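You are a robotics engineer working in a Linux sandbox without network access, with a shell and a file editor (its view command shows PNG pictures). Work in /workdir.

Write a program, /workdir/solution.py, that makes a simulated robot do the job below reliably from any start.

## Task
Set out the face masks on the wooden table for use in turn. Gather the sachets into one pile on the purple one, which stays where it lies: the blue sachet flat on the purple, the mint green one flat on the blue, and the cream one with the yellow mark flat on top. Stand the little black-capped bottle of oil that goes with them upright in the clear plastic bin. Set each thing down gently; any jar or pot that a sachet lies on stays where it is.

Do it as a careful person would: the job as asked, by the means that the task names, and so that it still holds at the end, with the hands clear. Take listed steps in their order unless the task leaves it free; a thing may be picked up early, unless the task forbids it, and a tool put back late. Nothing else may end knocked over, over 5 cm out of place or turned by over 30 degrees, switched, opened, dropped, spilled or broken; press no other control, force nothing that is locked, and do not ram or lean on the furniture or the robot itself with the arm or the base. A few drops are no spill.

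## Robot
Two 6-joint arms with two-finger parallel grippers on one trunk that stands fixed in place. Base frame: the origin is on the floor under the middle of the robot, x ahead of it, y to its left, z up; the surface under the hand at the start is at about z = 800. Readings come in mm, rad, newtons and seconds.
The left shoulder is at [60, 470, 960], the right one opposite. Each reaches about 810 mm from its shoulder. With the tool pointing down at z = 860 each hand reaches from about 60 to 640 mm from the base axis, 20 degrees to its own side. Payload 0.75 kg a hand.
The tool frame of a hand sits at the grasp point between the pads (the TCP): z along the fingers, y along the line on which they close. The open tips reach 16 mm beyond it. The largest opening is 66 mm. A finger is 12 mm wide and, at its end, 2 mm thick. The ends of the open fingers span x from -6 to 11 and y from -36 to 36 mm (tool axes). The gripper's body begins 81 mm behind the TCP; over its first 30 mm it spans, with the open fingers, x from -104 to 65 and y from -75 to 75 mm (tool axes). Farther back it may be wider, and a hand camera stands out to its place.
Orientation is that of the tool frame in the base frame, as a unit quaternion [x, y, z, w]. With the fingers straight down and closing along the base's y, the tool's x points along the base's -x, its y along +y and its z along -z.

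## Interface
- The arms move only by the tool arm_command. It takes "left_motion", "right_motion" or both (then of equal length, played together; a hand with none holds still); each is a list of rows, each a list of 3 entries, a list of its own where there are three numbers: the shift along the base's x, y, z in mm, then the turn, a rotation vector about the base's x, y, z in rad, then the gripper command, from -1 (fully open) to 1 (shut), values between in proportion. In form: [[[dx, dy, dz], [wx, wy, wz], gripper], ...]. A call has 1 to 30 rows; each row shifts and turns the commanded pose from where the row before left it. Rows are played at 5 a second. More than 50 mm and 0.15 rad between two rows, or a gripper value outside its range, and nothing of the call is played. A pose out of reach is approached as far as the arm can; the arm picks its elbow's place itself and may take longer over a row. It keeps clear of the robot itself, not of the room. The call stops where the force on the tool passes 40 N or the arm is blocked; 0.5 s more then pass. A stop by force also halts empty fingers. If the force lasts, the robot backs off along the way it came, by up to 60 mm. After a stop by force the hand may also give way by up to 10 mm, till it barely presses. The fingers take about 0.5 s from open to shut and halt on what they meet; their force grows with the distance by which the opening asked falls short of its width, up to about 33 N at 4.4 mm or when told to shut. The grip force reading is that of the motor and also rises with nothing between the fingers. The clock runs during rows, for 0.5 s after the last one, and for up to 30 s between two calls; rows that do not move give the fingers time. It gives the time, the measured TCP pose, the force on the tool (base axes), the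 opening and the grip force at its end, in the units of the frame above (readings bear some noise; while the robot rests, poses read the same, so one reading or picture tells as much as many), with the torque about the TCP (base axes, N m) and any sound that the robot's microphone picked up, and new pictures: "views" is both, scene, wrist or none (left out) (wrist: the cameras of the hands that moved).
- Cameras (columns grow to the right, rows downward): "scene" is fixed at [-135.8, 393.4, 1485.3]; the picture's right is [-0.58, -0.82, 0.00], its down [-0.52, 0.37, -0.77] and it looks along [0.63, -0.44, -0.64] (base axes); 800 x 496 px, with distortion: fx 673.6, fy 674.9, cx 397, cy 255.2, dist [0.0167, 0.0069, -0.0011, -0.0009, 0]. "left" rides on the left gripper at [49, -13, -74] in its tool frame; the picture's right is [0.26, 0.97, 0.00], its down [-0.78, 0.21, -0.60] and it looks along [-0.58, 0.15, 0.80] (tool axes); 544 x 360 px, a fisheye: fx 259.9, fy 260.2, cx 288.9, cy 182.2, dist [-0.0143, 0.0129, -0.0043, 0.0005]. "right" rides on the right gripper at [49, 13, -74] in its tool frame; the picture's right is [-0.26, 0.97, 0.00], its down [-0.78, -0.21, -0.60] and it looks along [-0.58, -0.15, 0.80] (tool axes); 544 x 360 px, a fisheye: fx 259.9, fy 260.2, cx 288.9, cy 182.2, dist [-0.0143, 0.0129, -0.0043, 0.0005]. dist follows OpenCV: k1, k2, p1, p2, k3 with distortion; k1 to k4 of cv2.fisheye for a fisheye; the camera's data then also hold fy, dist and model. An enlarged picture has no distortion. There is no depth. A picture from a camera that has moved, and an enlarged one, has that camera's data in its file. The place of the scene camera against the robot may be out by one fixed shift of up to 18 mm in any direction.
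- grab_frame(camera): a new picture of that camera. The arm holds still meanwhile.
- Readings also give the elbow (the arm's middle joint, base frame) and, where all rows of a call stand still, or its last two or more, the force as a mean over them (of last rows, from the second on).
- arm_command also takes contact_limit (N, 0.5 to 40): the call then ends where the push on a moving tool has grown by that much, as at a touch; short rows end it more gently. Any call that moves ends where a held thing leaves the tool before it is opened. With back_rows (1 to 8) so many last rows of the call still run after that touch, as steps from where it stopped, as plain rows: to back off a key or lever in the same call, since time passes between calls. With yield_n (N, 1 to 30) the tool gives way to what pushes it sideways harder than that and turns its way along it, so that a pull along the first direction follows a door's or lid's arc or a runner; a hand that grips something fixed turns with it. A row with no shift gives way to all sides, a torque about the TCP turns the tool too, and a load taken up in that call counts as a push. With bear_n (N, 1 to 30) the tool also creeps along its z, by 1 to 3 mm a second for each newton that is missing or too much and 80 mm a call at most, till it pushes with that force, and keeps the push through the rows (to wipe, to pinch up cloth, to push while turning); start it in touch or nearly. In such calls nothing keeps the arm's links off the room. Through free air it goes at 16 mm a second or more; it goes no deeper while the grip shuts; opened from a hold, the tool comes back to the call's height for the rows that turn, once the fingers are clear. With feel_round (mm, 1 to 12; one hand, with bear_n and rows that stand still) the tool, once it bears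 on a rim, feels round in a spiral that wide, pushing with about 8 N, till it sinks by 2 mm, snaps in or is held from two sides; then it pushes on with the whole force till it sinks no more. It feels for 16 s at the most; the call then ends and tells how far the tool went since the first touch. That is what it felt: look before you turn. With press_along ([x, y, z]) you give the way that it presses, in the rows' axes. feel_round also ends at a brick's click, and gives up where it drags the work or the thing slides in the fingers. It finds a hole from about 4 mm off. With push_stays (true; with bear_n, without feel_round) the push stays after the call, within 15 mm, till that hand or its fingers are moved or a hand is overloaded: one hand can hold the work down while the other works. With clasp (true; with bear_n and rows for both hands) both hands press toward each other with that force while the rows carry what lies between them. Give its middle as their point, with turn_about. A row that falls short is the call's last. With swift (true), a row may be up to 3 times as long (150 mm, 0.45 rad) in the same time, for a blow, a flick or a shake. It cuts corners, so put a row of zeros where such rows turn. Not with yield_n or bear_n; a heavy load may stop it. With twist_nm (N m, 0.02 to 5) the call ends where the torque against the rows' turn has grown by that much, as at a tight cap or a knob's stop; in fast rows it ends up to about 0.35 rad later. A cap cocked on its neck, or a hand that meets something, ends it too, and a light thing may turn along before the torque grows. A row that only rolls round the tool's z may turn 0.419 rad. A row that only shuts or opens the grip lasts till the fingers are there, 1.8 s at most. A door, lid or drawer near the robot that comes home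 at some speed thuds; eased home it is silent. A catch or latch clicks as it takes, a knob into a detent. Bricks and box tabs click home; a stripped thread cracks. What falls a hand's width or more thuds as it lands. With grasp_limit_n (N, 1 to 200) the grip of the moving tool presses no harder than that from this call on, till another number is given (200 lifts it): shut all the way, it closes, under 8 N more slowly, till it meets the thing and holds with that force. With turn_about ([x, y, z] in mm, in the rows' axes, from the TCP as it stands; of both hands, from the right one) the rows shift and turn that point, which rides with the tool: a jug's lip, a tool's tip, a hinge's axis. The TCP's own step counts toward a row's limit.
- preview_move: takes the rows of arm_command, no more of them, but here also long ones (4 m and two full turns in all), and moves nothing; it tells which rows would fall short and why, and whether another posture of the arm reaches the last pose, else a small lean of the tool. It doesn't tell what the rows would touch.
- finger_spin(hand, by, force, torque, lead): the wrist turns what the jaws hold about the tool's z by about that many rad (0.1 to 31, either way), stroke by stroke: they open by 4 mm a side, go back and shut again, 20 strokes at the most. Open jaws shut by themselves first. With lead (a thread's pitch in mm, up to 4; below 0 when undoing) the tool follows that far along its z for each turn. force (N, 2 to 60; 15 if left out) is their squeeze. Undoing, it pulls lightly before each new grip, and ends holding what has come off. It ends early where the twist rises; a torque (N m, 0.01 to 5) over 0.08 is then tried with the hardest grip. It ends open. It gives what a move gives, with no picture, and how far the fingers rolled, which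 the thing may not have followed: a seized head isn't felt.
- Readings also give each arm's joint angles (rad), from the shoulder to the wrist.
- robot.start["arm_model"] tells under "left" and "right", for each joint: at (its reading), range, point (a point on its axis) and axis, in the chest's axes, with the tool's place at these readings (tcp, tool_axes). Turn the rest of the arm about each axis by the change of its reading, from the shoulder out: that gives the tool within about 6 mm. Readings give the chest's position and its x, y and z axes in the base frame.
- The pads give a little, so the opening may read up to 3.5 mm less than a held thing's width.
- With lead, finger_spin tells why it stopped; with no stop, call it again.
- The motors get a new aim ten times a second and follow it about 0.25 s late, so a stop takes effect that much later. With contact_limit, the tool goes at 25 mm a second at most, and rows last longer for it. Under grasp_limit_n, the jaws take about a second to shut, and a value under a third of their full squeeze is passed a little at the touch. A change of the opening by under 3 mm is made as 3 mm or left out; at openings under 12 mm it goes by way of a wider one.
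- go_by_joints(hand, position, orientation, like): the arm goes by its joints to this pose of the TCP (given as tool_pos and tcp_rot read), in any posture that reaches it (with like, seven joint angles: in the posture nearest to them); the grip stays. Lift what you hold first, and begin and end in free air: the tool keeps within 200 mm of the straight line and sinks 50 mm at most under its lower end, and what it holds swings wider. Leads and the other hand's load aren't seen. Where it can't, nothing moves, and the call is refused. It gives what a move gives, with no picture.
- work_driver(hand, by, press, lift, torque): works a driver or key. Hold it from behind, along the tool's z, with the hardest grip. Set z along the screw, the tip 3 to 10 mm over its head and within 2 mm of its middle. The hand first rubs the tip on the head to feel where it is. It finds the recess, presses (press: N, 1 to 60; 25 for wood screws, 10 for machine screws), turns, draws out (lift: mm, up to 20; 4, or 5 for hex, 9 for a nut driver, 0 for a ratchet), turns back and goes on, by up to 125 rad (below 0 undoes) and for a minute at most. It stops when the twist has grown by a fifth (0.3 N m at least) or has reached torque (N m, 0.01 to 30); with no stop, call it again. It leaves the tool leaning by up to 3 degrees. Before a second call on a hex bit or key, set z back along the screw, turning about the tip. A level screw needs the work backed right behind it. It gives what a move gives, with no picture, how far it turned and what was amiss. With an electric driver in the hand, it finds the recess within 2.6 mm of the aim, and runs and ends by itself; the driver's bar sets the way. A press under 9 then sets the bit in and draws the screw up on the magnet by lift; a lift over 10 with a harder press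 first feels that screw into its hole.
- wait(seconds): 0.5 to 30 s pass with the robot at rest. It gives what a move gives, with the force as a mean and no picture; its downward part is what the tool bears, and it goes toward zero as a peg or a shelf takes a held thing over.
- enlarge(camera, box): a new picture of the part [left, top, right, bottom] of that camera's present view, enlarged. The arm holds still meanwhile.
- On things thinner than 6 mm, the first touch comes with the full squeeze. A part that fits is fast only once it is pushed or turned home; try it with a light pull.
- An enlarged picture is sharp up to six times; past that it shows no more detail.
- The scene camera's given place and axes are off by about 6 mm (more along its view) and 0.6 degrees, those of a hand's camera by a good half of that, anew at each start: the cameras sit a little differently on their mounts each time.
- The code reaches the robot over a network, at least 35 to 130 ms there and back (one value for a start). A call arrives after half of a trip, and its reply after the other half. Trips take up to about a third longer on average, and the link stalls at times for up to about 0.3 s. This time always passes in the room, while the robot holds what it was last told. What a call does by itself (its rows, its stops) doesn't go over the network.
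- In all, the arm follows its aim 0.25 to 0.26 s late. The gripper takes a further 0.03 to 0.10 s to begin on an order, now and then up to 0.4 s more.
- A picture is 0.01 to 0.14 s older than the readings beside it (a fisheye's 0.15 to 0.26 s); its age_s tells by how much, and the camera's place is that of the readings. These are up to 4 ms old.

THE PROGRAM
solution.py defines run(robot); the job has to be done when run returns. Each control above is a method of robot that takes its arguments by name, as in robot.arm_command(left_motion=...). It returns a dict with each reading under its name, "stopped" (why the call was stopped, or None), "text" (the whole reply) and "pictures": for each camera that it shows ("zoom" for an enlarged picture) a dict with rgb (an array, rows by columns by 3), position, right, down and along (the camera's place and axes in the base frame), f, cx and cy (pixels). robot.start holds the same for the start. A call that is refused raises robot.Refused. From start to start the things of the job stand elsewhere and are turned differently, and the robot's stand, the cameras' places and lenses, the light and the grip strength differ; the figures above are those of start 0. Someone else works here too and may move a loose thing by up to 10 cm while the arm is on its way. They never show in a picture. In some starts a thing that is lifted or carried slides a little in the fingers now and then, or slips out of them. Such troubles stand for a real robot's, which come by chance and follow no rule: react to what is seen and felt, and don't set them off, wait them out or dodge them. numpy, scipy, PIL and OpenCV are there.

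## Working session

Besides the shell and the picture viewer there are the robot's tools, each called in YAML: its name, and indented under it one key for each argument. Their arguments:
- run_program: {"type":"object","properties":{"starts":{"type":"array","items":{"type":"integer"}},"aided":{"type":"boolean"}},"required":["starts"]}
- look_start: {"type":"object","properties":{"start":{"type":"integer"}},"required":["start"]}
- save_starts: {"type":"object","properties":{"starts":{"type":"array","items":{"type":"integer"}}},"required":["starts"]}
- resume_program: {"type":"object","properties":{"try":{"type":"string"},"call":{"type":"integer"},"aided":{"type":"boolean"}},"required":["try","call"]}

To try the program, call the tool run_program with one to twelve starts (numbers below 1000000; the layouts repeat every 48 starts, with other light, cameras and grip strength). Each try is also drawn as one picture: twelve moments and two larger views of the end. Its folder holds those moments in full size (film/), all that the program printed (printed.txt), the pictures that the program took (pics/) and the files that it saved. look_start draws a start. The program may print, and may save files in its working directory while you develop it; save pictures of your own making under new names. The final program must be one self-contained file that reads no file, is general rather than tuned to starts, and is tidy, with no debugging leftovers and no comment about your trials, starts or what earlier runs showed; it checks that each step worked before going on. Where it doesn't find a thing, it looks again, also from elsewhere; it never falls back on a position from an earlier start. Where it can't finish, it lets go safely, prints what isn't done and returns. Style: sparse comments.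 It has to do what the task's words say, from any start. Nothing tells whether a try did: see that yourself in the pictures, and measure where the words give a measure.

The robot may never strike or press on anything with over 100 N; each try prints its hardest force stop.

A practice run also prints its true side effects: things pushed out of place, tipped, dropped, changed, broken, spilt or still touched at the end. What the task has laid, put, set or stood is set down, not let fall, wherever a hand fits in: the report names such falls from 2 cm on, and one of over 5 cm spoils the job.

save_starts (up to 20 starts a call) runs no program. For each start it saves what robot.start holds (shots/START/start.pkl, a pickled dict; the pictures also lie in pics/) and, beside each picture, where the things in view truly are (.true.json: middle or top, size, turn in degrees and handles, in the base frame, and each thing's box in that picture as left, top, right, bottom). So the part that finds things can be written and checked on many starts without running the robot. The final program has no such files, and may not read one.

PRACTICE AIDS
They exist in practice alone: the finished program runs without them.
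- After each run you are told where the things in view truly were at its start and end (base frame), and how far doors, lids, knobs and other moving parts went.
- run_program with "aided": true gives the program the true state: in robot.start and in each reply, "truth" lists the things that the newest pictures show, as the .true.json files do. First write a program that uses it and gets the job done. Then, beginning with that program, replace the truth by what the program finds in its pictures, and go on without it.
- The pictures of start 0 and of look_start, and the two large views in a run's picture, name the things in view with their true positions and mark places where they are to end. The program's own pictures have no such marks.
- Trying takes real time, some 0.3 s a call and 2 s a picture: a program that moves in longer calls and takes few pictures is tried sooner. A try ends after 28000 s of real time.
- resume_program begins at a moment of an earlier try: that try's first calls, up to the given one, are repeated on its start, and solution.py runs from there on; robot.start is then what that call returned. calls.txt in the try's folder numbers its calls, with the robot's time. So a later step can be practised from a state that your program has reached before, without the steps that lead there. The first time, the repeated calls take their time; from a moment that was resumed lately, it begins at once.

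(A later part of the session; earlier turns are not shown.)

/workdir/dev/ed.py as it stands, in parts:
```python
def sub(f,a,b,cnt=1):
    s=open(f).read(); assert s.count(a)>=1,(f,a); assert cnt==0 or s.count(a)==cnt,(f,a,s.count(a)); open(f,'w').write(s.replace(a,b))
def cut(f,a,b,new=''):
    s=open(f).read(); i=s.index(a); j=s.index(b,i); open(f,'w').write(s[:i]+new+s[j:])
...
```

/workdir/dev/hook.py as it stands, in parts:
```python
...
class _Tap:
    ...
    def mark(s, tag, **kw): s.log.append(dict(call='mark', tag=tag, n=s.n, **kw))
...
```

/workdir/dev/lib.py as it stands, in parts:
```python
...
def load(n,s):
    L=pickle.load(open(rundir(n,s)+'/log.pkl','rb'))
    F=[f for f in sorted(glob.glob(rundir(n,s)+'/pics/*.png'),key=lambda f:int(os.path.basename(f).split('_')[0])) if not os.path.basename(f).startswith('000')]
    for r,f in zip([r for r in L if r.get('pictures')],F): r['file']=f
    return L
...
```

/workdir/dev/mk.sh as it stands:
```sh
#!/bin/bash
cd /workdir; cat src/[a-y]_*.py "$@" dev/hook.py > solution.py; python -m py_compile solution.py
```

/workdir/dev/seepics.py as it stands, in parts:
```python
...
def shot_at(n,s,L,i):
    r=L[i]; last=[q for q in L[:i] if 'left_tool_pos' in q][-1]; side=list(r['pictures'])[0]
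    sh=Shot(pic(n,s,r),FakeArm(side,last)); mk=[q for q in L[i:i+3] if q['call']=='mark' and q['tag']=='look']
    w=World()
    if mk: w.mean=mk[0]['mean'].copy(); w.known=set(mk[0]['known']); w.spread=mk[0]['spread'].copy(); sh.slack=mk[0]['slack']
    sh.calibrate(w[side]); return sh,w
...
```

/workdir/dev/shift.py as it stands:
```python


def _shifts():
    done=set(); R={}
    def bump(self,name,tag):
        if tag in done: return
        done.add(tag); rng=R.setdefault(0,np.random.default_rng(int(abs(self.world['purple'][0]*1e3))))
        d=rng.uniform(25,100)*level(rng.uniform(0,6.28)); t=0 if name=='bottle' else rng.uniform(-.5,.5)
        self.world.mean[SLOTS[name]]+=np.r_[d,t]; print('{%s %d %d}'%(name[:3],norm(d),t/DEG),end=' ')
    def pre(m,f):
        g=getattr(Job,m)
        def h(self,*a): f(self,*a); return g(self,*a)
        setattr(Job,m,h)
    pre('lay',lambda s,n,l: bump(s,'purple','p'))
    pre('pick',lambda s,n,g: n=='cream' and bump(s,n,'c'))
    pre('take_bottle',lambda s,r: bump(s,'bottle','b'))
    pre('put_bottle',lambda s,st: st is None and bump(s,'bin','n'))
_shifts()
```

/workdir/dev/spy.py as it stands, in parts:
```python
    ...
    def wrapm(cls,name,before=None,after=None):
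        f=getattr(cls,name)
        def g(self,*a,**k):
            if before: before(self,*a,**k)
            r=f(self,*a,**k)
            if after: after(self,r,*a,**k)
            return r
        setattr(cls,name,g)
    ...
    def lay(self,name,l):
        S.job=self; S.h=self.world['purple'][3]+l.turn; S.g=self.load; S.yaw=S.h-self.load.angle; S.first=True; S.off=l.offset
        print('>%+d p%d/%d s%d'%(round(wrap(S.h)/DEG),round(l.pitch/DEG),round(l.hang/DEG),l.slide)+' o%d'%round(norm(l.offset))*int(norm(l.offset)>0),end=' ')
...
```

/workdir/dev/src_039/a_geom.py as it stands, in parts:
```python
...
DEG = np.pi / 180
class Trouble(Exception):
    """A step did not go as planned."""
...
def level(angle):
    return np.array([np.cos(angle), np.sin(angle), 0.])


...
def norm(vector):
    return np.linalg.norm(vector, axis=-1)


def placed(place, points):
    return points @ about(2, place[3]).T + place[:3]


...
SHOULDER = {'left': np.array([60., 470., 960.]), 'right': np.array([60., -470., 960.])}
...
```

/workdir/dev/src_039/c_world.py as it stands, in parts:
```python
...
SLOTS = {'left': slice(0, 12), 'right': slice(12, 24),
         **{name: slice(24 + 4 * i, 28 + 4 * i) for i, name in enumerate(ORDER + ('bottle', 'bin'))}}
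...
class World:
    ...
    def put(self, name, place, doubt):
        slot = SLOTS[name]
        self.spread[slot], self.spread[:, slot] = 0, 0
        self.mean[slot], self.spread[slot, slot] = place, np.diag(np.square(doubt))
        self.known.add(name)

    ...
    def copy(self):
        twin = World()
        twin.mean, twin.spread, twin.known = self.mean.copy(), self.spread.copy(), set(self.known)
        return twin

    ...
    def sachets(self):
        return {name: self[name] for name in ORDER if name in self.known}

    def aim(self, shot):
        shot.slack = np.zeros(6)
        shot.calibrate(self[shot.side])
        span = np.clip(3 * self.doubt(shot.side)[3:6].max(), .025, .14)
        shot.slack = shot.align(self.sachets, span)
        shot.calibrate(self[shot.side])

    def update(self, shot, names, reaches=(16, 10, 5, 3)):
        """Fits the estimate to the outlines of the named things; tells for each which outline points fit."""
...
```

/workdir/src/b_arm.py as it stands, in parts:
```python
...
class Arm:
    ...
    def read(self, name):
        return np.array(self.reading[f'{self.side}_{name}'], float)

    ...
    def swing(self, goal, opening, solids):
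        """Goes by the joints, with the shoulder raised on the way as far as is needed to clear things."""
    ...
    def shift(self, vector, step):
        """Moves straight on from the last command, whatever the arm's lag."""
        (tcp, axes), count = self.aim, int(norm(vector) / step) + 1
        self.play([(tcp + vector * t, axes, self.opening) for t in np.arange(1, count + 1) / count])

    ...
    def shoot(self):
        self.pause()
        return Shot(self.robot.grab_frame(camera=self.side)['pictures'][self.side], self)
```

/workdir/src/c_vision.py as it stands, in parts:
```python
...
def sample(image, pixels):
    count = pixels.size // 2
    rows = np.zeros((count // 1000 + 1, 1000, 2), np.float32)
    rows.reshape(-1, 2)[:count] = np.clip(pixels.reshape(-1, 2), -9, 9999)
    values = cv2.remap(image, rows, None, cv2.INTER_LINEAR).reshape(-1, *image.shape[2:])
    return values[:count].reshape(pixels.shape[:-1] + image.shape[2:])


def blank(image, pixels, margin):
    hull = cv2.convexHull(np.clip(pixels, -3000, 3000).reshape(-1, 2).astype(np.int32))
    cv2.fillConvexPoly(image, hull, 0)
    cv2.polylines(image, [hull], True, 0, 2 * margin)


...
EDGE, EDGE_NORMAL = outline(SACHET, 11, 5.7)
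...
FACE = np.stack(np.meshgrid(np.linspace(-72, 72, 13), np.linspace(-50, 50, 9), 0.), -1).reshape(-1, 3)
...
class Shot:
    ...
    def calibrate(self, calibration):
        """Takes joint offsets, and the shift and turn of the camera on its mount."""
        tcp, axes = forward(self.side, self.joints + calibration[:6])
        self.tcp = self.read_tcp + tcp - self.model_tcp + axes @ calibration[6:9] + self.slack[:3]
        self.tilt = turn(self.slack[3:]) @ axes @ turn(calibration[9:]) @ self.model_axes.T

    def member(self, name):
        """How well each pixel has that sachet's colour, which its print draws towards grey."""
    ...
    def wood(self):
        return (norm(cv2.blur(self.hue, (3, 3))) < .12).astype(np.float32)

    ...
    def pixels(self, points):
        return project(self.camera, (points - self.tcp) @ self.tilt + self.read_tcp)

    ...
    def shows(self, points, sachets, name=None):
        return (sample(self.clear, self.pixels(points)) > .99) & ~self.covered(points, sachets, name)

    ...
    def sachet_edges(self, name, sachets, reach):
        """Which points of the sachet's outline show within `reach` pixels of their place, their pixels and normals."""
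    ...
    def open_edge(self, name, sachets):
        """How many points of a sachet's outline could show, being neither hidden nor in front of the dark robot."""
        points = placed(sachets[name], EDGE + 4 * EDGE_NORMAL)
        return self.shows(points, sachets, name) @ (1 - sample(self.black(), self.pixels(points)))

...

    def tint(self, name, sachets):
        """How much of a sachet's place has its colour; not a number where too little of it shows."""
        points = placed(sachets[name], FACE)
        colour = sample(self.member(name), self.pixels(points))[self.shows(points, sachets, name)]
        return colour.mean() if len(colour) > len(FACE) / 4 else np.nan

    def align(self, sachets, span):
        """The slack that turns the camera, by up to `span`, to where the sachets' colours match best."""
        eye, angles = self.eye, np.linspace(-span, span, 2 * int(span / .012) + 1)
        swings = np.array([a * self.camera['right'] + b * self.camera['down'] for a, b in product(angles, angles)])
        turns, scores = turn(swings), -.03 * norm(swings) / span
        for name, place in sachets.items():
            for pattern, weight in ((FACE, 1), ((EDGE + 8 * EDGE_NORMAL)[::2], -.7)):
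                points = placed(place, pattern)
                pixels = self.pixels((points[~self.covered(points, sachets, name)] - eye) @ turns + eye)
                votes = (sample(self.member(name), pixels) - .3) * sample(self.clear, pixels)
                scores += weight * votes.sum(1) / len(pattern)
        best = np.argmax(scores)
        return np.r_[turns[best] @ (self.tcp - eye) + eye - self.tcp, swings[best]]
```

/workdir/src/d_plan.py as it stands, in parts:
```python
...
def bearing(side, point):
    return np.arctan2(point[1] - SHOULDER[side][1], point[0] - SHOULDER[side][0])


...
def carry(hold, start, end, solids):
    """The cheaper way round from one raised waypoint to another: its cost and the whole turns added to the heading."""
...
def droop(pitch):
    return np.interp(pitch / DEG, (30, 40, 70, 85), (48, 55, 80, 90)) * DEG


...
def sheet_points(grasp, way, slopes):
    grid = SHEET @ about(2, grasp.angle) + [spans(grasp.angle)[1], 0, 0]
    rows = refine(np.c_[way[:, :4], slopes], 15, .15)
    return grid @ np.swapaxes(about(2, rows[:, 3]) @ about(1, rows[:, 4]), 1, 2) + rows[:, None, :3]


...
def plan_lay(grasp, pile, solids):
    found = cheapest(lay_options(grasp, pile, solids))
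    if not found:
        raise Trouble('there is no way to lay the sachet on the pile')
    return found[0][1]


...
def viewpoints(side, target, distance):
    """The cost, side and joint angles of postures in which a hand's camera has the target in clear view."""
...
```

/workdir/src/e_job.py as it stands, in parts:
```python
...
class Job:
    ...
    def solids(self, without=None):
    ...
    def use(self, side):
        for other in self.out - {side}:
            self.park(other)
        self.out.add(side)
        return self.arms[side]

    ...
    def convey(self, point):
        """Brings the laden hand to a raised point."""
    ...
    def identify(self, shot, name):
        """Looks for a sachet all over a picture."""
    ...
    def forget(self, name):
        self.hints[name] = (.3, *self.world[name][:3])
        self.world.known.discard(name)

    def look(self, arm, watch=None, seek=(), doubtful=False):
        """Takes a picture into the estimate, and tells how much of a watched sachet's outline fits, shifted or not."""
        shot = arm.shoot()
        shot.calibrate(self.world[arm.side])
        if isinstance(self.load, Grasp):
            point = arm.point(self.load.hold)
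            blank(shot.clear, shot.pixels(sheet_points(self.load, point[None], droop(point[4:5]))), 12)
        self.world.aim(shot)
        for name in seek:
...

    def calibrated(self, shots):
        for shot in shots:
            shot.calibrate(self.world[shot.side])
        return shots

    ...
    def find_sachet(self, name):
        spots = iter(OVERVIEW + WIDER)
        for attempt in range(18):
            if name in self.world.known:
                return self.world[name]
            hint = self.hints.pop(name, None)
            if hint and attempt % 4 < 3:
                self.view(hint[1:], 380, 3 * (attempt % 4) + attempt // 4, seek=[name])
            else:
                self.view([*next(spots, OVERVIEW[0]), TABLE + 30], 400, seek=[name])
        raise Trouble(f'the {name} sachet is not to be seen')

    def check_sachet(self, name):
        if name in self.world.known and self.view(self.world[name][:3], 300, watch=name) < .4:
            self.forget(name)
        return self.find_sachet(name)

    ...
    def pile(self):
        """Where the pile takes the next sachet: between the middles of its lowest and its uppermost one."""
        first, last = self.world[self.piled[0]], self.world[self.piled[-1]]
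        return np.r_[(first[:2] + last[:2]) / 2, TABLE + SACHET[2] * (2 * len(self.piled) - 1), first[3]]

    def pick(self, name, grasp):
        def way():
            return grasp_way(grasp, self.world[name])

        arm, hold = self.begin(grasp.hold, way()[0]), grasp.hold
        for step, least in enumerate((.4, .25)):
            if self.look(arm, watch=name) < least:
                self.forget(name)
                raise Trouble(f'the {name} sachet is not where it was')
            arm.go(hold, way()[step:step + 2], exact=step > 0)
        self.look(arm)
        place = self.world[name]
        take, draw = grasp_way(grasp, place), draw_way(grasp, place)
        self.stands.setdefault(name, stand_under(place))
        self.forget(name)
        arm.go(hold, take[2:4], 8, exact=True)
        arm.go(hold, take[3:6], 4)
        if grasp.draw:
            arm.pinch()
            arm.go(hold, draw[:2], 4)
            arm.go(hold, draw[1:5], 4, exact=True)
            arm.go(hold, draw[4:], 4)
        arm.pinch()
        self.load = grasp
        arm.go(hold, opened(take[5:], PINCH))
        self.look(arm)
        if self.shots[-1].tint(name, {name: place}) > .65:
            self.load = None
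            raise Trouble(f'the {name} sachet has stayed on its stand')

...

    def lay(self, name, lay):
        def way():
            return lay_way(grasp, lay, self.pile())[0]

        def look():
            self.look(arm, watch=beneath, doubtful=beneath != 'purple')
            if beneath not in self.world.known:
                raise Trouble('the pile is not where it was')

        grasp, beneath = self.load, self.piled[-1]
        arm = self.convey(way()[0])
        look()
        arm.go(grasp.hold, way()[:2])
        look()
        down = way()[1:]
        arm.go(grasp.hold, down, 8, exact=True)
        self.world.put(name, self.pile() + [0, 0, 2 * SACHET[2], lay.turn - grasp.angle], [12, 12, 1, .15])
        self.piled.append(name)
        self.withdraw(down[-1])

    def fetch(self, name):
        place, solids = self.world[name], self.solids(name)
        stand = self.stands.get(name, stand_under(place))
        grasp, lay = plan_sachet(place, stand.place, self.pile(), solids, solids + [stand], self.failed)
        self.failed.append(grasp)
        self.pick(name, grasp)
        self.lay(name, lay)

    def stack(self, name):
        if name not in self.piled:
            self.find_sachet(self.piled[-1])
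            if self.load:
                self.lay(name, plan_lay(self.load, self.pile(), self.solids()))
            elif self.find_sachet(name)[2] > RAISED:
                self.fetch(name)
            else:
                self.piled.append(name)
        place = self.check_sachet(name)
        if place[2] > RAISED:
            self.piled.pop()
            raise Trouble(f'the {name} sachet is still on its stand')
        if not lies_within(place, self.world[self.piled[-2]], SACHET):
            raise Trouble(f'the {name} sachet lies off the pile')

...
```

```bash
cd /workdir; for d in runs/047_*; do echo $d; cat $d/printed.txt | cut -c1-900; echo; done; cat dev/spy.py; cat dev/fitstat.py; cat dev/ed.py
```

```text
runs/047_start23
views 6
bl rd f0 p20 w0.8/26 {pur 43 0} >+24 p38/39 s0 <pu0.32?41>~42 ~43 <pu0.18?46>Setback: the right arm cannot take up a planned pose
@46 >+26 p38/39 s0 o20 Setback: the right wrist would have to flip
@51 >+25 p38/39 s0 (-1 -10 t-17) 
mi lu f90 p20 w1.7/1 w1.9/1 >-50 p47/48 s0 (-2 4 t2) {cre 63 -7} 
cr lu f90 p20 <cr0.00?108>Setback: the cream sachet is not where it was
@108 
cr lu f78 p20 w2.1/0 w1.9/0 >-20 p47/48 s0 (3 3 t-1) {bot 88 0} 
bottle r p85 Setback: the bottle is not where it was
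@169 
bottle r p72 w31.1 {bin 81 24} w30.9 dz-1 Done: the sachets are piled and the bottle stands in the bin.
M253

runs/047_start25
views 5
bl ru f90 p20 w0.8/0 w1.6/1 {pur 89 -26} >-14 p47/48 s20 <pu0.00?43>Setback: the pile is not where it was
@43 Setback: the right arm cannot take up a planned pose
@52 Setback: the right arm cannot take up a planned pose
@52 Setback: the right arm cannot take up a planned pose
@52 {bot 95 0} 
bottle r p72 Setback: the bottle is not where it was
@73 
bottle r p72 w30.0 {bin 62 -26} w30.0 dz1 Not done: the blue sachet is not on the pile; the mint sachet is not on the pile; the cream sachet is not on the pile
M241

runs/047_start41
views 6
bl ru f90 p20 w2.2/0 w2.2/1 {pur 32 -23} >+7 p47/48 s0 Setback: the right wrist would have to flip
@48 >+31 p47/48 s0 (-20 -1 t-3) 
mi lu f90 p20 w1.4/2 w2.2/0 >-52 p47/48 s20 (-7 -5 t-3) {cre 84 -10} 
cr lu f90 p20 <cr0.00?102>Setback: the cream sachet is not where it was
@102 Setback: the cream sachet is not to be seen
@159 
cr lu f102 p20 w1.8/2 ~226 w2.2/2 T0.24 >-52 p47/48 s20 (0 -12 t-6) {bot 38 0} 
bottle r p85 Setback: the bottle is not where it was
@267 
bottle r p72 w30.6 {bin 52 6} w30.6 dz-0 Done: the sachets are piled and the bottle stands in the bin.
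M253

runs/047_start42
views 6
bl lu f102 p20 w1.3/2 w1.7/1 {pur 71 14} >-50 p38/39 s0 <pu0.00?47><pu0.06?50>(3 -13 t-5) 
mi lu f90 p20 w2.0/3 w2.0/3 >-49 p38/39 s0 (-7 -3 t1) {cre 87 -5} 
cr lu f90 p20 <cr0.00?96>Setback: the cream sachet is not where it was
@96 
cr lu f102 p20 w2.0/1 w1.7/1 >-49 p38/39 s0 (-4 -5 t11) {bot 94 0} 
bottle l p85 Setback: the bottle is not where it was
@157 
bottle l p60 w30.0 w30.0 dz1 
bottle r p85 w30.0 {bin 84 -8} w30.0 dz-0 Done: the sachets are piled and the bottle stands in the bin.
M248

runs/047_start45
views 5
bl ru f90 p20 w2.1/1 w1.3/1 {pur 73 15} >+42 p38/39 s20 <pu0.40?44>Setback: the right wrist would have to flip
@44 >+11 p38/39 s20 o20 <pu0.37?47><pu0.36?50>(-2 16 t17) 
mi lu f90 p20 w2.0/1 w1.2/2 >-19 p47/48 s20 (-9 7 t3) {cre 97 -13} 
cr lu f90 p20 <cr0.00?101>Setback: the cream sachet is not where it was
@101 
cr lu f78 p20 w2.0/2 w1.3/1 >-18 p47/48 s0 (-4 -1 t-9) {bot 59 0} 
bottle r p85 Setback: the bottle is not where it was
@159 
bottle r p72 w30.9 {bin 69 23} w30.7 dz0 Done: the sachets are piled and the bottle stands in the bin.
M249

runs/047_start7
views 8
bl ru f102 p20 w1.8/0 w1.9/4 {pur 30 28} >+55 p67/68 s0 ~53 (-3 -2 t-19) 
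mi lu f90 p20 w1.9/2 w1.9/3 >-85 p47/48 s0 (-8 -2 t0) {cre 90 -13} 
cr lu f90 p20 <cr0.00?112>Setback: the cream sachet is not where it was
@112 
cr lu f78 p20 w1.9/4 w1.9/3 >-35 p57/58 s0 (-14 4 t-3) {bot 34 0} 
bottle r p85 Setback: the bottle is not where it was
@175 
bottle r p72 w30.1 {bin 50 -4} w30.1 dz2 Done: the sachets are piled and the bottle stands in the bin.
M250



def _spy():
    S=type('S',(),{})()
    def wrapm(cls,name,before=None,after=None):
        f=getattr(cls,name)
        def g(self,*a,**k):
            if before: before(self,*a,**k)
            r=f(self,*a,**k)
            if after: after(self,r,*a,**k)
            return r
        setattr(cls,name,g)
    def look(self,r,arm,**kw):
        w=self.world
        TAP.mark('look',side=arm.side,kw=dict(kw),ok=r,mean=w.mean.copy(),known=set(w.known),slack=self.shots[-1].slack,spread=w.spread.copy())
        if kw.get('watch') and r<.5 and not kw.get('doubtful'): print('<%s%.2f?%d>'%(kw['watch'][:2],r,TAP.n),end='')
    wrapm(Job,'look',after=look)
    wrapm(Job,'survey',after=lambda self,r: print('views',len(self.shots),end=''))
    def pick(self,name,g):
        print('\n'+name[:2],'%s%s f%d p%d'%(g.hold.side[0],'u' if g.hold.roll*OUTWARD[g.hold.side]<0 else 'd',round(g.angle/DEG)%180,round(g.pitch/DEG)),end=' ')
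        TAP.mark('pick',name=name,grasp=tuple(g[1:]))
    wrapm(Job,'pick',pick)
    def lay(self,name,l):
        S.job=self; S.h=self.world['purple'][3]+l.turn; S.g=self.load; S.yaw=S.h-self.load.angle; S.first=True; S.off=l.offset
        print('>%+d p%d/%d s%d'%(round(wrap(S.h)/DEG),round(l.pitch/DEG),round(l.hang/DEG),l.slide)+' o%d'%round(norm(l.offset))*int(norm(l.offset)>0),end=' ')
    wrapm(Job,'lay',lay)
    def check(self,r,name):
        t=(self.world['purple']+self.world[self.piled[-2]])/2+np.r_[S.off,0]; e=((self.world[name]-t)[:3]@about(2,S.h))[:2]; tw=wrap(self.world[name][3]-S.yaw,np.pi)/DEG
        print('(%d %d t%d)'%(*e.round(),round(tw)),end=' ')
        if S.first: TAP.mark('laid',name=name,e=e,tw=tw,angle=S.g.angle,side=S.g.hold.side,roll=S.g.hold.roll)
        S.first=False
    wrapm(Job,'check_sachet',after=check)
    wrapm(Job,'take_bottle',lambda self,r: print('\nbottle %s p%d'%(r.hold.side[0],round(r.pitch/DEG)),end=' '),lambda self,_,r: print('w%.1f'%self.arms[r.hold.side].read('width'),end=' '))
    wrapm(Arm,'lower',after=lambda self,r,*a: print('w%.1f dz%.0f'%(self.read('width'),r),end=' '))
    wrapm(Shot,'tint',after=lambda self,r,name,sa: print('T%.2f'%r,end=' ') if len(sa)==1 and not r<.2 else 0)
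    _play=Arm.play
    def play(self,aims):
        if 'left the tool' in (self.reading.get('stopped') or '') and self.opening==PINCH: print('~%d'%TAP.n,end=' ')
        _play(self,aims)
    Arm.play=play
    wrapm(Arm,'pinch',after=lambda self,r: print('w%.1f/%d'%(self.read('width'),self.read('finger_force')),end=' '))
    wrapm(Job,'back_off',lambda self: print('@%d'%TAP.n,end=' '))
_spy()
exec(open('/workdir/dev/seepics.py').read().split("if __name__")[0])
for a in sys.argv[1:]:
    n,s=map(int,a.split(':')); L=load(n,s)
    for i,r in enumerate(L):
        if r.get('file') and list(r['pictures'])[0] in SHOULDER:
            mk=[q for q in L[i:i+3] if q['call']=='mark' and q['tag']=='look']
            if not mk or not mk[0]['kw'].get('watch') or mk[0]['ok']>.6 or mk[0]['kw'].get('doubtful'): continue
            sh,w=shot_at(n,s,L,i); name=mk[0]['kw']['watch']
            if name not in w.known: print(s,r['n'],'unknown'); continue
            f,px,nr=sh.sachet_edges(name,w.sachets,3); miss=((sh.pixels(placed(w[name],EDGE[f]))-px)*nr).sum(1)
            vis=sh.shows(placed(w[name],EDGE),w.sachets,name)
            print(s,r['n'],name,'%.2f'%mk[0]['ok'],'vis',np.bincount(SIDE,vis),'found',np.bincount(SIDE[f],minlength=4),'fit',np.bincount(SIDE[f[abs(miss)<1.2]],minlength=4),'tint %.2f'%sh.tint(name,w.sachets),'new %.2f'%((abs(miss)<1.2).sum()/max(sh.open_edge(name,w.sachets),36)))
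def sub(f,a,b,cnt=1):
    s=open(f).read(); assert s.count(a)>=1,(f,a); assert cnt==0 or s.count(a)==cnt,(f,a,s.count(a)); open(f,'w').write(s.replace(a,b))
def cut(f,a,b,new=''):
    s=open(f).read(); i=s.index(a); j=s.index(b,i); open(f,'w').write(s[:i]+new+s[j:])
A,B,V,W,X,D,J=['/workdir/src/'+n+'.py' for n in 'a_geom b_arm c_vision c_world c_x_search d_plan e_job'.split()]
```

```bash
cd /workdir; export OMP_NUM_THREADS=1 OPENBLAS_NUM_THREADS=1; cat dev/seepics.py | head -40; cat > dev/fitstat2.py <<'E'
exec(open('/workdir/dev/seepics.py').read().split("if __name__")[0])
import glob
rows={}
for d in sorted(sum([glob.glob('runs/%s_*'%a) for a in sys.argv[1:]],[])):
    n,s=int(d[5:8]),int(d.split('start')[1]); L=load(n,s); phase=None;cnt=0
    for i,r in enumerate(L):
        if r['call']=='mark' and r['tag']=='pick': phase=r['name'];cnt=0
        if r.get('file') and list(r['pictures'])[0] in SHOULDER:
            mk=[q for q in L[i:i+3] if q['call']=='mark' and q['tag']=='look']
            if not mk or not mk[0]['kw'].get('watch'): continue
            name=mk[0]['kw']['watch']; lay='doubtful' in mk[0]['kw']
            if not lay: continue
            sh,w=shot_at(n,s,L,i)
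            if name not in w.known: print(s,r['n'],'unknown'); continue
            f,px,nr=sh.sachet_edges(name,w.sachets,3); miss=((sh.pixels(placed(w[name],EDGE[f]))-px)*nr).sum(1)
            v=(abs(miss)<1.2).sum()/max(sh.open_edge(name,w.sachets),36)
            rows.setdefault((name,cnt),[]).append((round(v,2),round(float(sh.tint(name,w.sachets)),2),round(float(mk[0]['ok']),2),int(sh.open_edge(name,w.sachets)),n,s,r['n']));cnt+=1
for k,v in sorted(rows.items()):
    print(k,len(v),'median',np.median([a[0] for a in v]),'mintint',np.nanmin([a[1] for a in v])); print('   ',[tuple(map(float,a)) for a in sorted(v)[:5]])
E
time python dev/fitstat2.py 035 036 040
```

```text
exec(open('/workdir/dev/lib.py').read())
def shot_at(n,s,L,i):
    r=L[i]; last=[q for q in L[:i] if 'left_tool_pos' in q][-1]; side=list(r['pictures'])[0]
    sh=Shot(pic(n,s,r),FakeArm(side,last)); mk=[q for q in L[i:i+3] if q['call']=='mark' and q['tag']=='look']
    w=World()
    if mk: w.mean=mk[0]['mean'].copy(); w.known=set(mk[0]['known']); w.spread=mk[0]['spread'].copy(); sh.slack=mk[0]['slack']
    sh.calibrate(w[side]); return sh,w
def drawn_on(sh,w,label=''):
    im=sh.camera['rgb'].astype(float); im=np.clip(im*115/im[im.sum(2)>20].mean(),0,255).astype(np.uint8).copy()
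    for k,p in w.sachets.items():
        for u in sh.pixels(placed(p,EDGE)): cv2.circle(im,tuple(int(round(v)) for v in np.clip(u,-99,999)),1,{'purple':(255,0,255),'blue':(0,0,255),'mint':(0,255,0),'cream':(255,128,0)}[k],-1)
    cv2.putText(im,label,(5,20),0,.7,(255,255,0),2); return im
if __name__=='__main__':
    n,s=int(sys.argv[1]),int(sys.argv[2]); L=load(n,s); want=[int(a) for a in sys.argv[3:]]
    I=[i for i,r in enumerate(L) if r.get('file') and list(r['pictures'])[0] in SHOULDER]; print([L[i]['n'] for i in I])
    show([drawn_on(*shot_at(n,s,L,i),str(L[i]['n'])) for i in I if L[i]['n'] in want],'a',cols=3,scale=.9)
('blue', 0) 36 median 0.91 mintint 0.0
    [(0.0, 0.0, 0.0, 76.0, 35.0, 200.0, 81.0), (0.68, 0.81, 0.88, 63.0, 35.0, 206.0, 84.0), (0.7, 0.79, 0.97, 82.0, 40.0, 327.0, 84.0), (0.73, 0.77, 0.9, 67.0, 35.0, 195.0, 93.0), (0.74, 0.84, 0.86, 51.0, 40.0, 324.0, 83.0)]
('blue', 1) 36 median 0.77 mintint 0.26
    [(0.44, 0.26, 0.53, 52.0, 35.0, 200.0, 84.0), (0.57, 0.8, 0.67, 57.0, 36.0, 226.0, 87.0), (0.6, 0.76, 0.85, 56.0, 36.0, 248.0, 82.0), (0.6, 0.77, 0.8, 53.0, 40.0, 319.0, 98.0), (0.6, 0.8, 0.8, 53.0, 40.0, 313.0, 87.0)]
('mint', 0) 36 median 0.99 mintint 0.62
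    [(0.56, 0.66, 0.65, 69.0, 40.0, 308.0, 134.0), (0.56, 0.66, 0.8, 62.0, 35.0, 197.0, 117.0), (0.58, 0.72, 0.79, 58.0, 36.0, 288.0, 115.0), (0.59, 0.87, 0.53, 64.0, 40.0, 327.0, 118.0), (0.61, 0.76, 0.77, 78.0, 35.0, 199.0, 132.0)]
('mint', 1) 36 median 0.64 mintint 0.53
    [(0.51, 0.59, 0.7, 55.0, 35.0, 197.0, 120.0), (0.54, 0.68, 0.78, 56.0, 35.0, 209.0, 120.0), (0.56, 0.82, 0.82, 58.0, 40.0, 327.0, 121.0), (0.58, 0.75, 0.76, 55.0, 36.0, 226.0, 124.0), (0.58, 0.8, 0.82, 56.0, 35.0, 193.0, 121.0)]
('purple', 0) 36 median 0.92 mintint 0.59
    [(0.47, 0.59, 0.7, 75.0, 36.0, 230.0, 45.0), (0.59, 0.69, 0.59, 81.0, 36.0, 226.0, 46.0), (0.6, 0.6, 0.83, 68.0, 36.0, 192.0, 47.0), (0.6, 0.71, 0.64, 81.0, 35.0, 200.0, 44.0), (0.67, 0.92, 0.95, 63.0, 36.0, 235.0, 44.0)]
('purple', 1) 36 median 0.775 mintint 0.56
    [(0.49, 0.56, 0.7, 57.0, 36.0, 230.0, 48.0), (0.52, 0.65, 0.76, 61.0, 36.0, 226.0, 49.0), (0.52, 0.68, 0.57, 46.0, 36.0, 192.0, 50.0), (0.56, 0.79, 0.65, 60.0, 35.0, 200.0, 47.0), (0.6, 0.76, 0.75, 57.0, 40.0, 313.0, 47.0)]
real	0m6.335s
user	0m5.738s
sys	0m0.486s
```

```bash
cd /workdir; export OMP_NUM_THREADS=1 OPENBLAS_NUM_THREADS=1; cat runs/035_start200/printed.txt; python dev/seepics.py 35 200 44 47 57 59 81 84
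```

```text
views 5
bl lu f102 p20 w2.0/1 w2.0/2 >+0 p57/58 s0 (27 -2 t7) 
mi lu f90 p20 w1.5/2 w1.0/33 >+0 p57/58 s0 (-1 0 t3) 
cr lu f90 p20 w1.5/0 w1.5/1 >+0 p57/58 s0 (-1 1 t-2) 
bottle r p50 w31.0 w31.0 dz2 Done: the sachets are piled and the bottle stands in the bin.
M246[6, 9, 12, 16, 19, 23, 26, 29, 41, 44, 47, 55, 58, 61, 64, 78, 81, 84, 92, 95, 98, 102, 116, 119, 122, 131, 135, 138, 141, 145, 149, 152, 160, 163, 166, 169, 172, 193]
```

View /workdir/view/a.png

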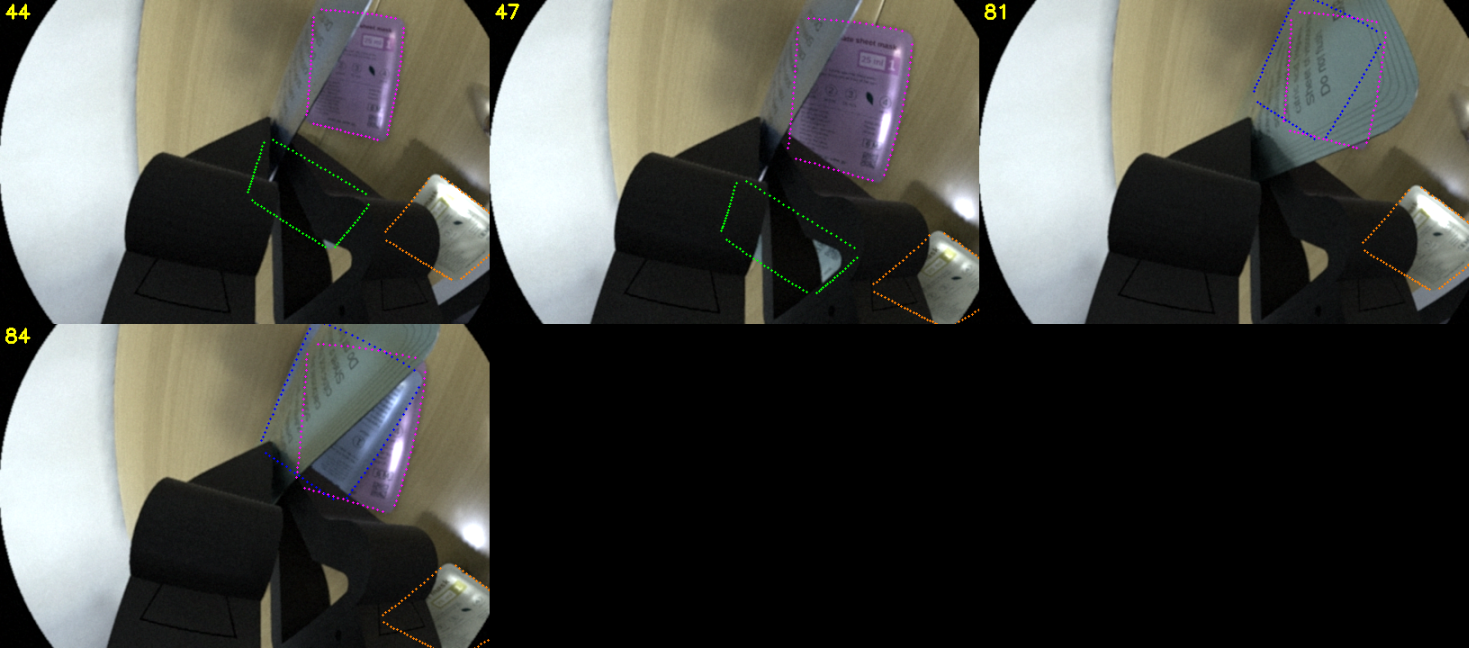

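```bash
cd /workdir; export OMP_NUM_THREADS=1 OPENBLAS_NUM_THREADS=1; cp -r src dev/src_047; python - <<'E'
exec(open('dev/ed.py').read())
cut(V,"    def tint(self, name, sachets):","    def align(",'''    def share(self, evidence, name, sachets):
        """The mean of a picture's evidence over a sachet's place; not a number where too little of it shows."""
        points = placed(sachets[name], FACE)
        values = sample(evidence, self.pixels(points))[self.shows(points, sachets, name)]
        return values.mean() if len(values) > len(FACE) / 4 else np.nan

    def tint(self, name, sachets):
        return self.share(self.member(name), name, sachets)

''')
cut(J,"    def look(self, arm, watch=None","    def calibrated(",'''    def misses(self, shot, name, sachets, fitting, least):
        """Whether a picture shows a sachet not to be at its place, which a held one might merely hide."""
        poor = fitting < least * max(shot.open_edge(name, sachets), 36)
        if self.load:
            return poor and shot.share(shot.wood(), name, sachets) > .08
        return poor or shot.tint(name, sachets) < .35

    def look(self, arm, watch=None, least=.4, seek=()):
        """Takes a picture into the estimate. A watched sachet may have shifted, and is forgotten if it has gone."""
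        shot = arm.shoot()
        shot.calibrate(self.world[arm.side])
        if isinstance(self.load, Grasp):
            point = arm.point(self.load.hold)
            blank(shot.clear, shot.pixels(sheet_points(self.load, point[None], droop(point[4:5]))), 12)
        self.world.aim(shot)
        for name in seek:
            if name not in self.world.known:
                self.identify(shot, name)
        worlds = [self.world.copy()]
        if watch:
            worlds.append(self.world.copy())
            worlds[1].put(watch, self.world[watch], [15, 15, 3, .2])
        fits, first = [], shot.slack
        for world in worlds:
            shot.slack = first
            shot.calibrate(world[arm.side])
            fits.append((len(world.update(shot, list(world.sachets)).get(watch, ())), shot.slack))
        moved = fits[-1][0] > 1.15 * fits[0][0] + 6
        world, (fitting, shot.slack) = worlds[moved], fits[moved]
        shot.calibrate(world[arm.side])
        if watch and self.misses(shot, watch, world.sachets, fitting, least):
            self.forget(watch)
            return False
        self.world, arm.offsets, arm.slack = world, world[arm.side][:6], shot.slack[:3].copy()
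        self.shots.append(shot)
        return True

    def view(self, target, distance=340., choice=0, **options):
        """Looks at a point with the handiest camera, or with the laden hand's from somewhere above."""
        if self.load:
            hold, spot = self.load.hold, target[:2] + 60 * level(2.4 * choice)[:2]
            here, ahead = self.arms[hold.side].point(hold), bearing(hold.side, spot)
            points = [np.r_[spot - 40 * level(heading)[:2], here[2], heading, here[4:]] for heading in ahead + np.arange(-2, 3) * .7]
            cost, way = min((carry(hold, here, point, self.solids()) for point in points), key=lambda way: way[0])
            if np.isfinite(cost):
                self.look(self.convey(way[-1]), **options)
            return
        views = [(cost + 3 * (side not in self.out), side, joints)
                 for side in SHOULDER for cost, side, joints in viewpoints(side, np.array(target, float), distance)]
        if views:
            _, side, joints = sorted(views, key=lambda view: view[0])[choice % len(views)]
            arm = self.use(side)
            arm.swing(joints - arm.offsets, 66, self.solids())
            self.look(arm, **options)

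''')
sub(J,'''        if name in self.world.known and self.view(self.world[name][:3], 300, watch=name) < .4:
            self.forget(name)
''','''        if name in self.world.known:
            self.view(self.world[name][:3], 300, watch=name)
''')
sub(J,'''            if self.look(arm, watch=name) < least:
                self.forget(name)
                raise''','''            if not self.look(arm, name, least):
                raise''')
sub(J,'''            self.look(arm, watch=beneath, doubtful=beneath != 'purple')
            if beneath not in self.world.known:
                raise Trouble('the pile is not where it was')

        grasp, beneath = self.load, self.piled[-1]
''','''            seen, change = self.look(arm, self.piled[-1], .45), self.pile() - planned
            if not seen or norm(change[:2]) > 20 or abs(change[3]) > 10 * DEG:
                raise Trouble('the pile is not where it was')

        grasp, planned = self.load, self.pile()
''')
s=open('dev/spy.py').read()
i=s.index("    def look(self,r,arm"); j=s.index("    wrapm(Job,'survey'")
s=s[:i]+'''    def look(self,r,arm,watch=None,least=.4,**kw):
        w=self.world
        TAP.mark('look',side=arm.side,kw=dict(kw,watch=watch,load=bool(self.load)),ok=r,mean=w.mean.copy(),known=set(w.known),slack=self.shots[-1].slack,spread=w.spread.copy())
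    wrapm(Job,'look',after=look)
    def misses(self,r,shot,name,sa,fitting,least):
        f=fitting/max(shot.open_edge(name,sa),36)
        if f<.5 or r: print('<%s%.2f w%.2f?%d>'%(name[:2],f,shot.share(shot.wood(),name,sa),TAP.n),end='')
    wrapm(Job,'misses',after=misses)
'''+s[j:]
open('dev/spy.py','w').write(s)
E
cat > dev/fitstat3.py <<'E'
exec(open('/workdir/dev/seepics.py').read().split("if __name__")[0])
import glob
rows=[];ch=[]
for d in sorted(sum([glob.glob('runs/%s_*'%a) for a in sys.argv[1:]],[])):
    n,s=int(d[5:8]),int(d.split('start')[1]); L=load(n,s); prev=None
    for i,r in enumerate(L):
        if r.get('file') and list(r['pictures'])[0] in SHOULDER:
            mk=[q for q in L[i:i+3] if q['call']=='mark' and q['tag']=='look']
            if not mk: continue
            name=mk[0]['kw'].get('watch'); lay='doubtful' in mk[0]['kw']
            if not lay: prev=mk[0]['mean']; continue
            sh,w=shot_at(n,s,L,i)
            if name not in w.known: continue
            c=(mk[0]['mean']-prev); c=np.r_[(c[SLOTS['purple']][:2]+c[SLOTS[name]][:2])/2,c[SLOTS['purple']][3]/DEG]
            ch.append((round(norm(c[:2]),1),round(c[2],1),n,s,r['n']))
            rows.append((round(float(np.nan_to_num(sh.share(sh.wood(),name,w.sachets))),2),round(float(mk[0]['ok']),2),name,n,s,r['n']))
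print(sorted(rows)[::-1][:8]); print([tuple(map(float,c)) for c in sorted(ch)[::-1][:6]]); print(sorted(float(abs(c[1])) for c in ch)[::-1][:6])
E
python dev/fitstat3.py 033 035 036 040; python dev/fitstat3.py 047
```

```text
[(0.57, 0.0, 'purple', 47, 42, 47), (0.44, 0.06, 'purple', 47, 42, 50), (0.39, 0.32, 'purple', 47, 23, 41), (0.36, 0.37, 'purple', 47, 45, 47), (0.32, 0.4, 'purple', 47, 45, 44), (0.19, 0.18, 'purple', 47, 23, 46), (0.18, 0.36, 'purple', 47, 45, 50), (0.02, 0.95, 'mint', 47, 23, 144)]
[(75.7, 0.0, 47.0, 45.0, 50.0), (73.8, -0.1, 47.0, 45.0, 47.0), (73.8, -0.1, 47.0, 45.0, 44.0), (71.7, 14.8, 47.0, 42.0, 47.0), (69.9, 14.8, 47.0, 42.0, 50.0), (45.3, -23.0, 47.0, 23.0, 41.0)]
[25.6, 23.0, 14.8, 14.8, 0.4, 0.3]Traceback (most recent call last):
  File "/workdir/dev/fitstat3.py", line 5, in <module>
    n,s=int(d[5:8]),int(d.split('start')[1]); L=load(n,s); prev=None
                                                ~~~~^^^^^
  File "<string>", line 30, in load
FileNotFoundError: [Errno 2] No such file or directory: '/workdir/runs/033_start188/log.pkl'
```

```bash
cd /workdir; export OMP_NUM_THREADS=1 OPENBLAS_NUM_THREADS=1; sed -i 's/    n,s=int(d\[5:8\])/    if not os.path.exists(d+"\/log.pkl"): continue\n    n,s=int(d[5:8])/; s/^import glob/import glob,os/' dev/fitstat3.py; python dev/fitstat3.py 033 035 036 040
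```

```text
[(0.28, 0.82, 'mint', 35, 200, 119), (0.27, 0.8, 'mint', 35, 200, 122), (0.2, 0.78, 'mint', 33, 190, 117), (0.17, 0.85, 'mint', 33, 150, 108), (0.15, 0.83, 'mint', 33, 150, 105), (0.15, 0.8, 'mint', 40, 320, 121), (0.14, 0.9, 'mint', 40, 313, 123), (0.14, 0.9, 'mint', 33, 144, 106)]
[(4.2, -0.2, 33.0, 165.0, 47.0), (3.8, 0.1, 36.0, 240.0, 114.0), (3.7, 0.0, 36.0, 240.0, 111.0), (3.7, -0.2, 33.0, 165.0, 44.0), (3.1, -0.2, 33.0, 190.0, 45.0), (2.7, 0.1, 35.0, 202.0, 48.0)]
[0.3, 0.3, 0.2, 0.2, 0.2, 0.2]
```

```bash
cd /workdir; python - <<'E'
exec(open('dev/ed.py').read())
sub(J,"name, sachets) > .08","name, sachets) > .15")
sub(J,"    def lay(self, name, lay):","    def lay(self, name, lay, least):")
sub(J,"self.piled[-1], .45), self.pile() - planned","self.piled[-1], least), self.pile() - planned")
sub(J,"norm(change[:2]) > 20 or abs(change[3]) > 10 * DEG","norm(change[:2]) > 12 or abs(change[3]) > 6 * DEG")
sub(J,"        self.lay(name, lay)\n","        self.lay(name, lay, .45)\n")
sub(J,"self.lay(name, plan_lay(self.load, self.pile(), self.solids()))","self.lay(name, plan_lay(self.load, self.pile(), self.solids()), 0)")
sub('dev/spy.py',"def lay(self,name,l):","def lay(self,name,l,least):")
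sub('dev/shift.py',"lambda s,n,l: bump(s,'purple','p')","lambda s,n,l,le: bump(s,'purple','p')")
E
dev/mk.sh dev/spy.py dev/shift.py
```

```text
(no output)
```

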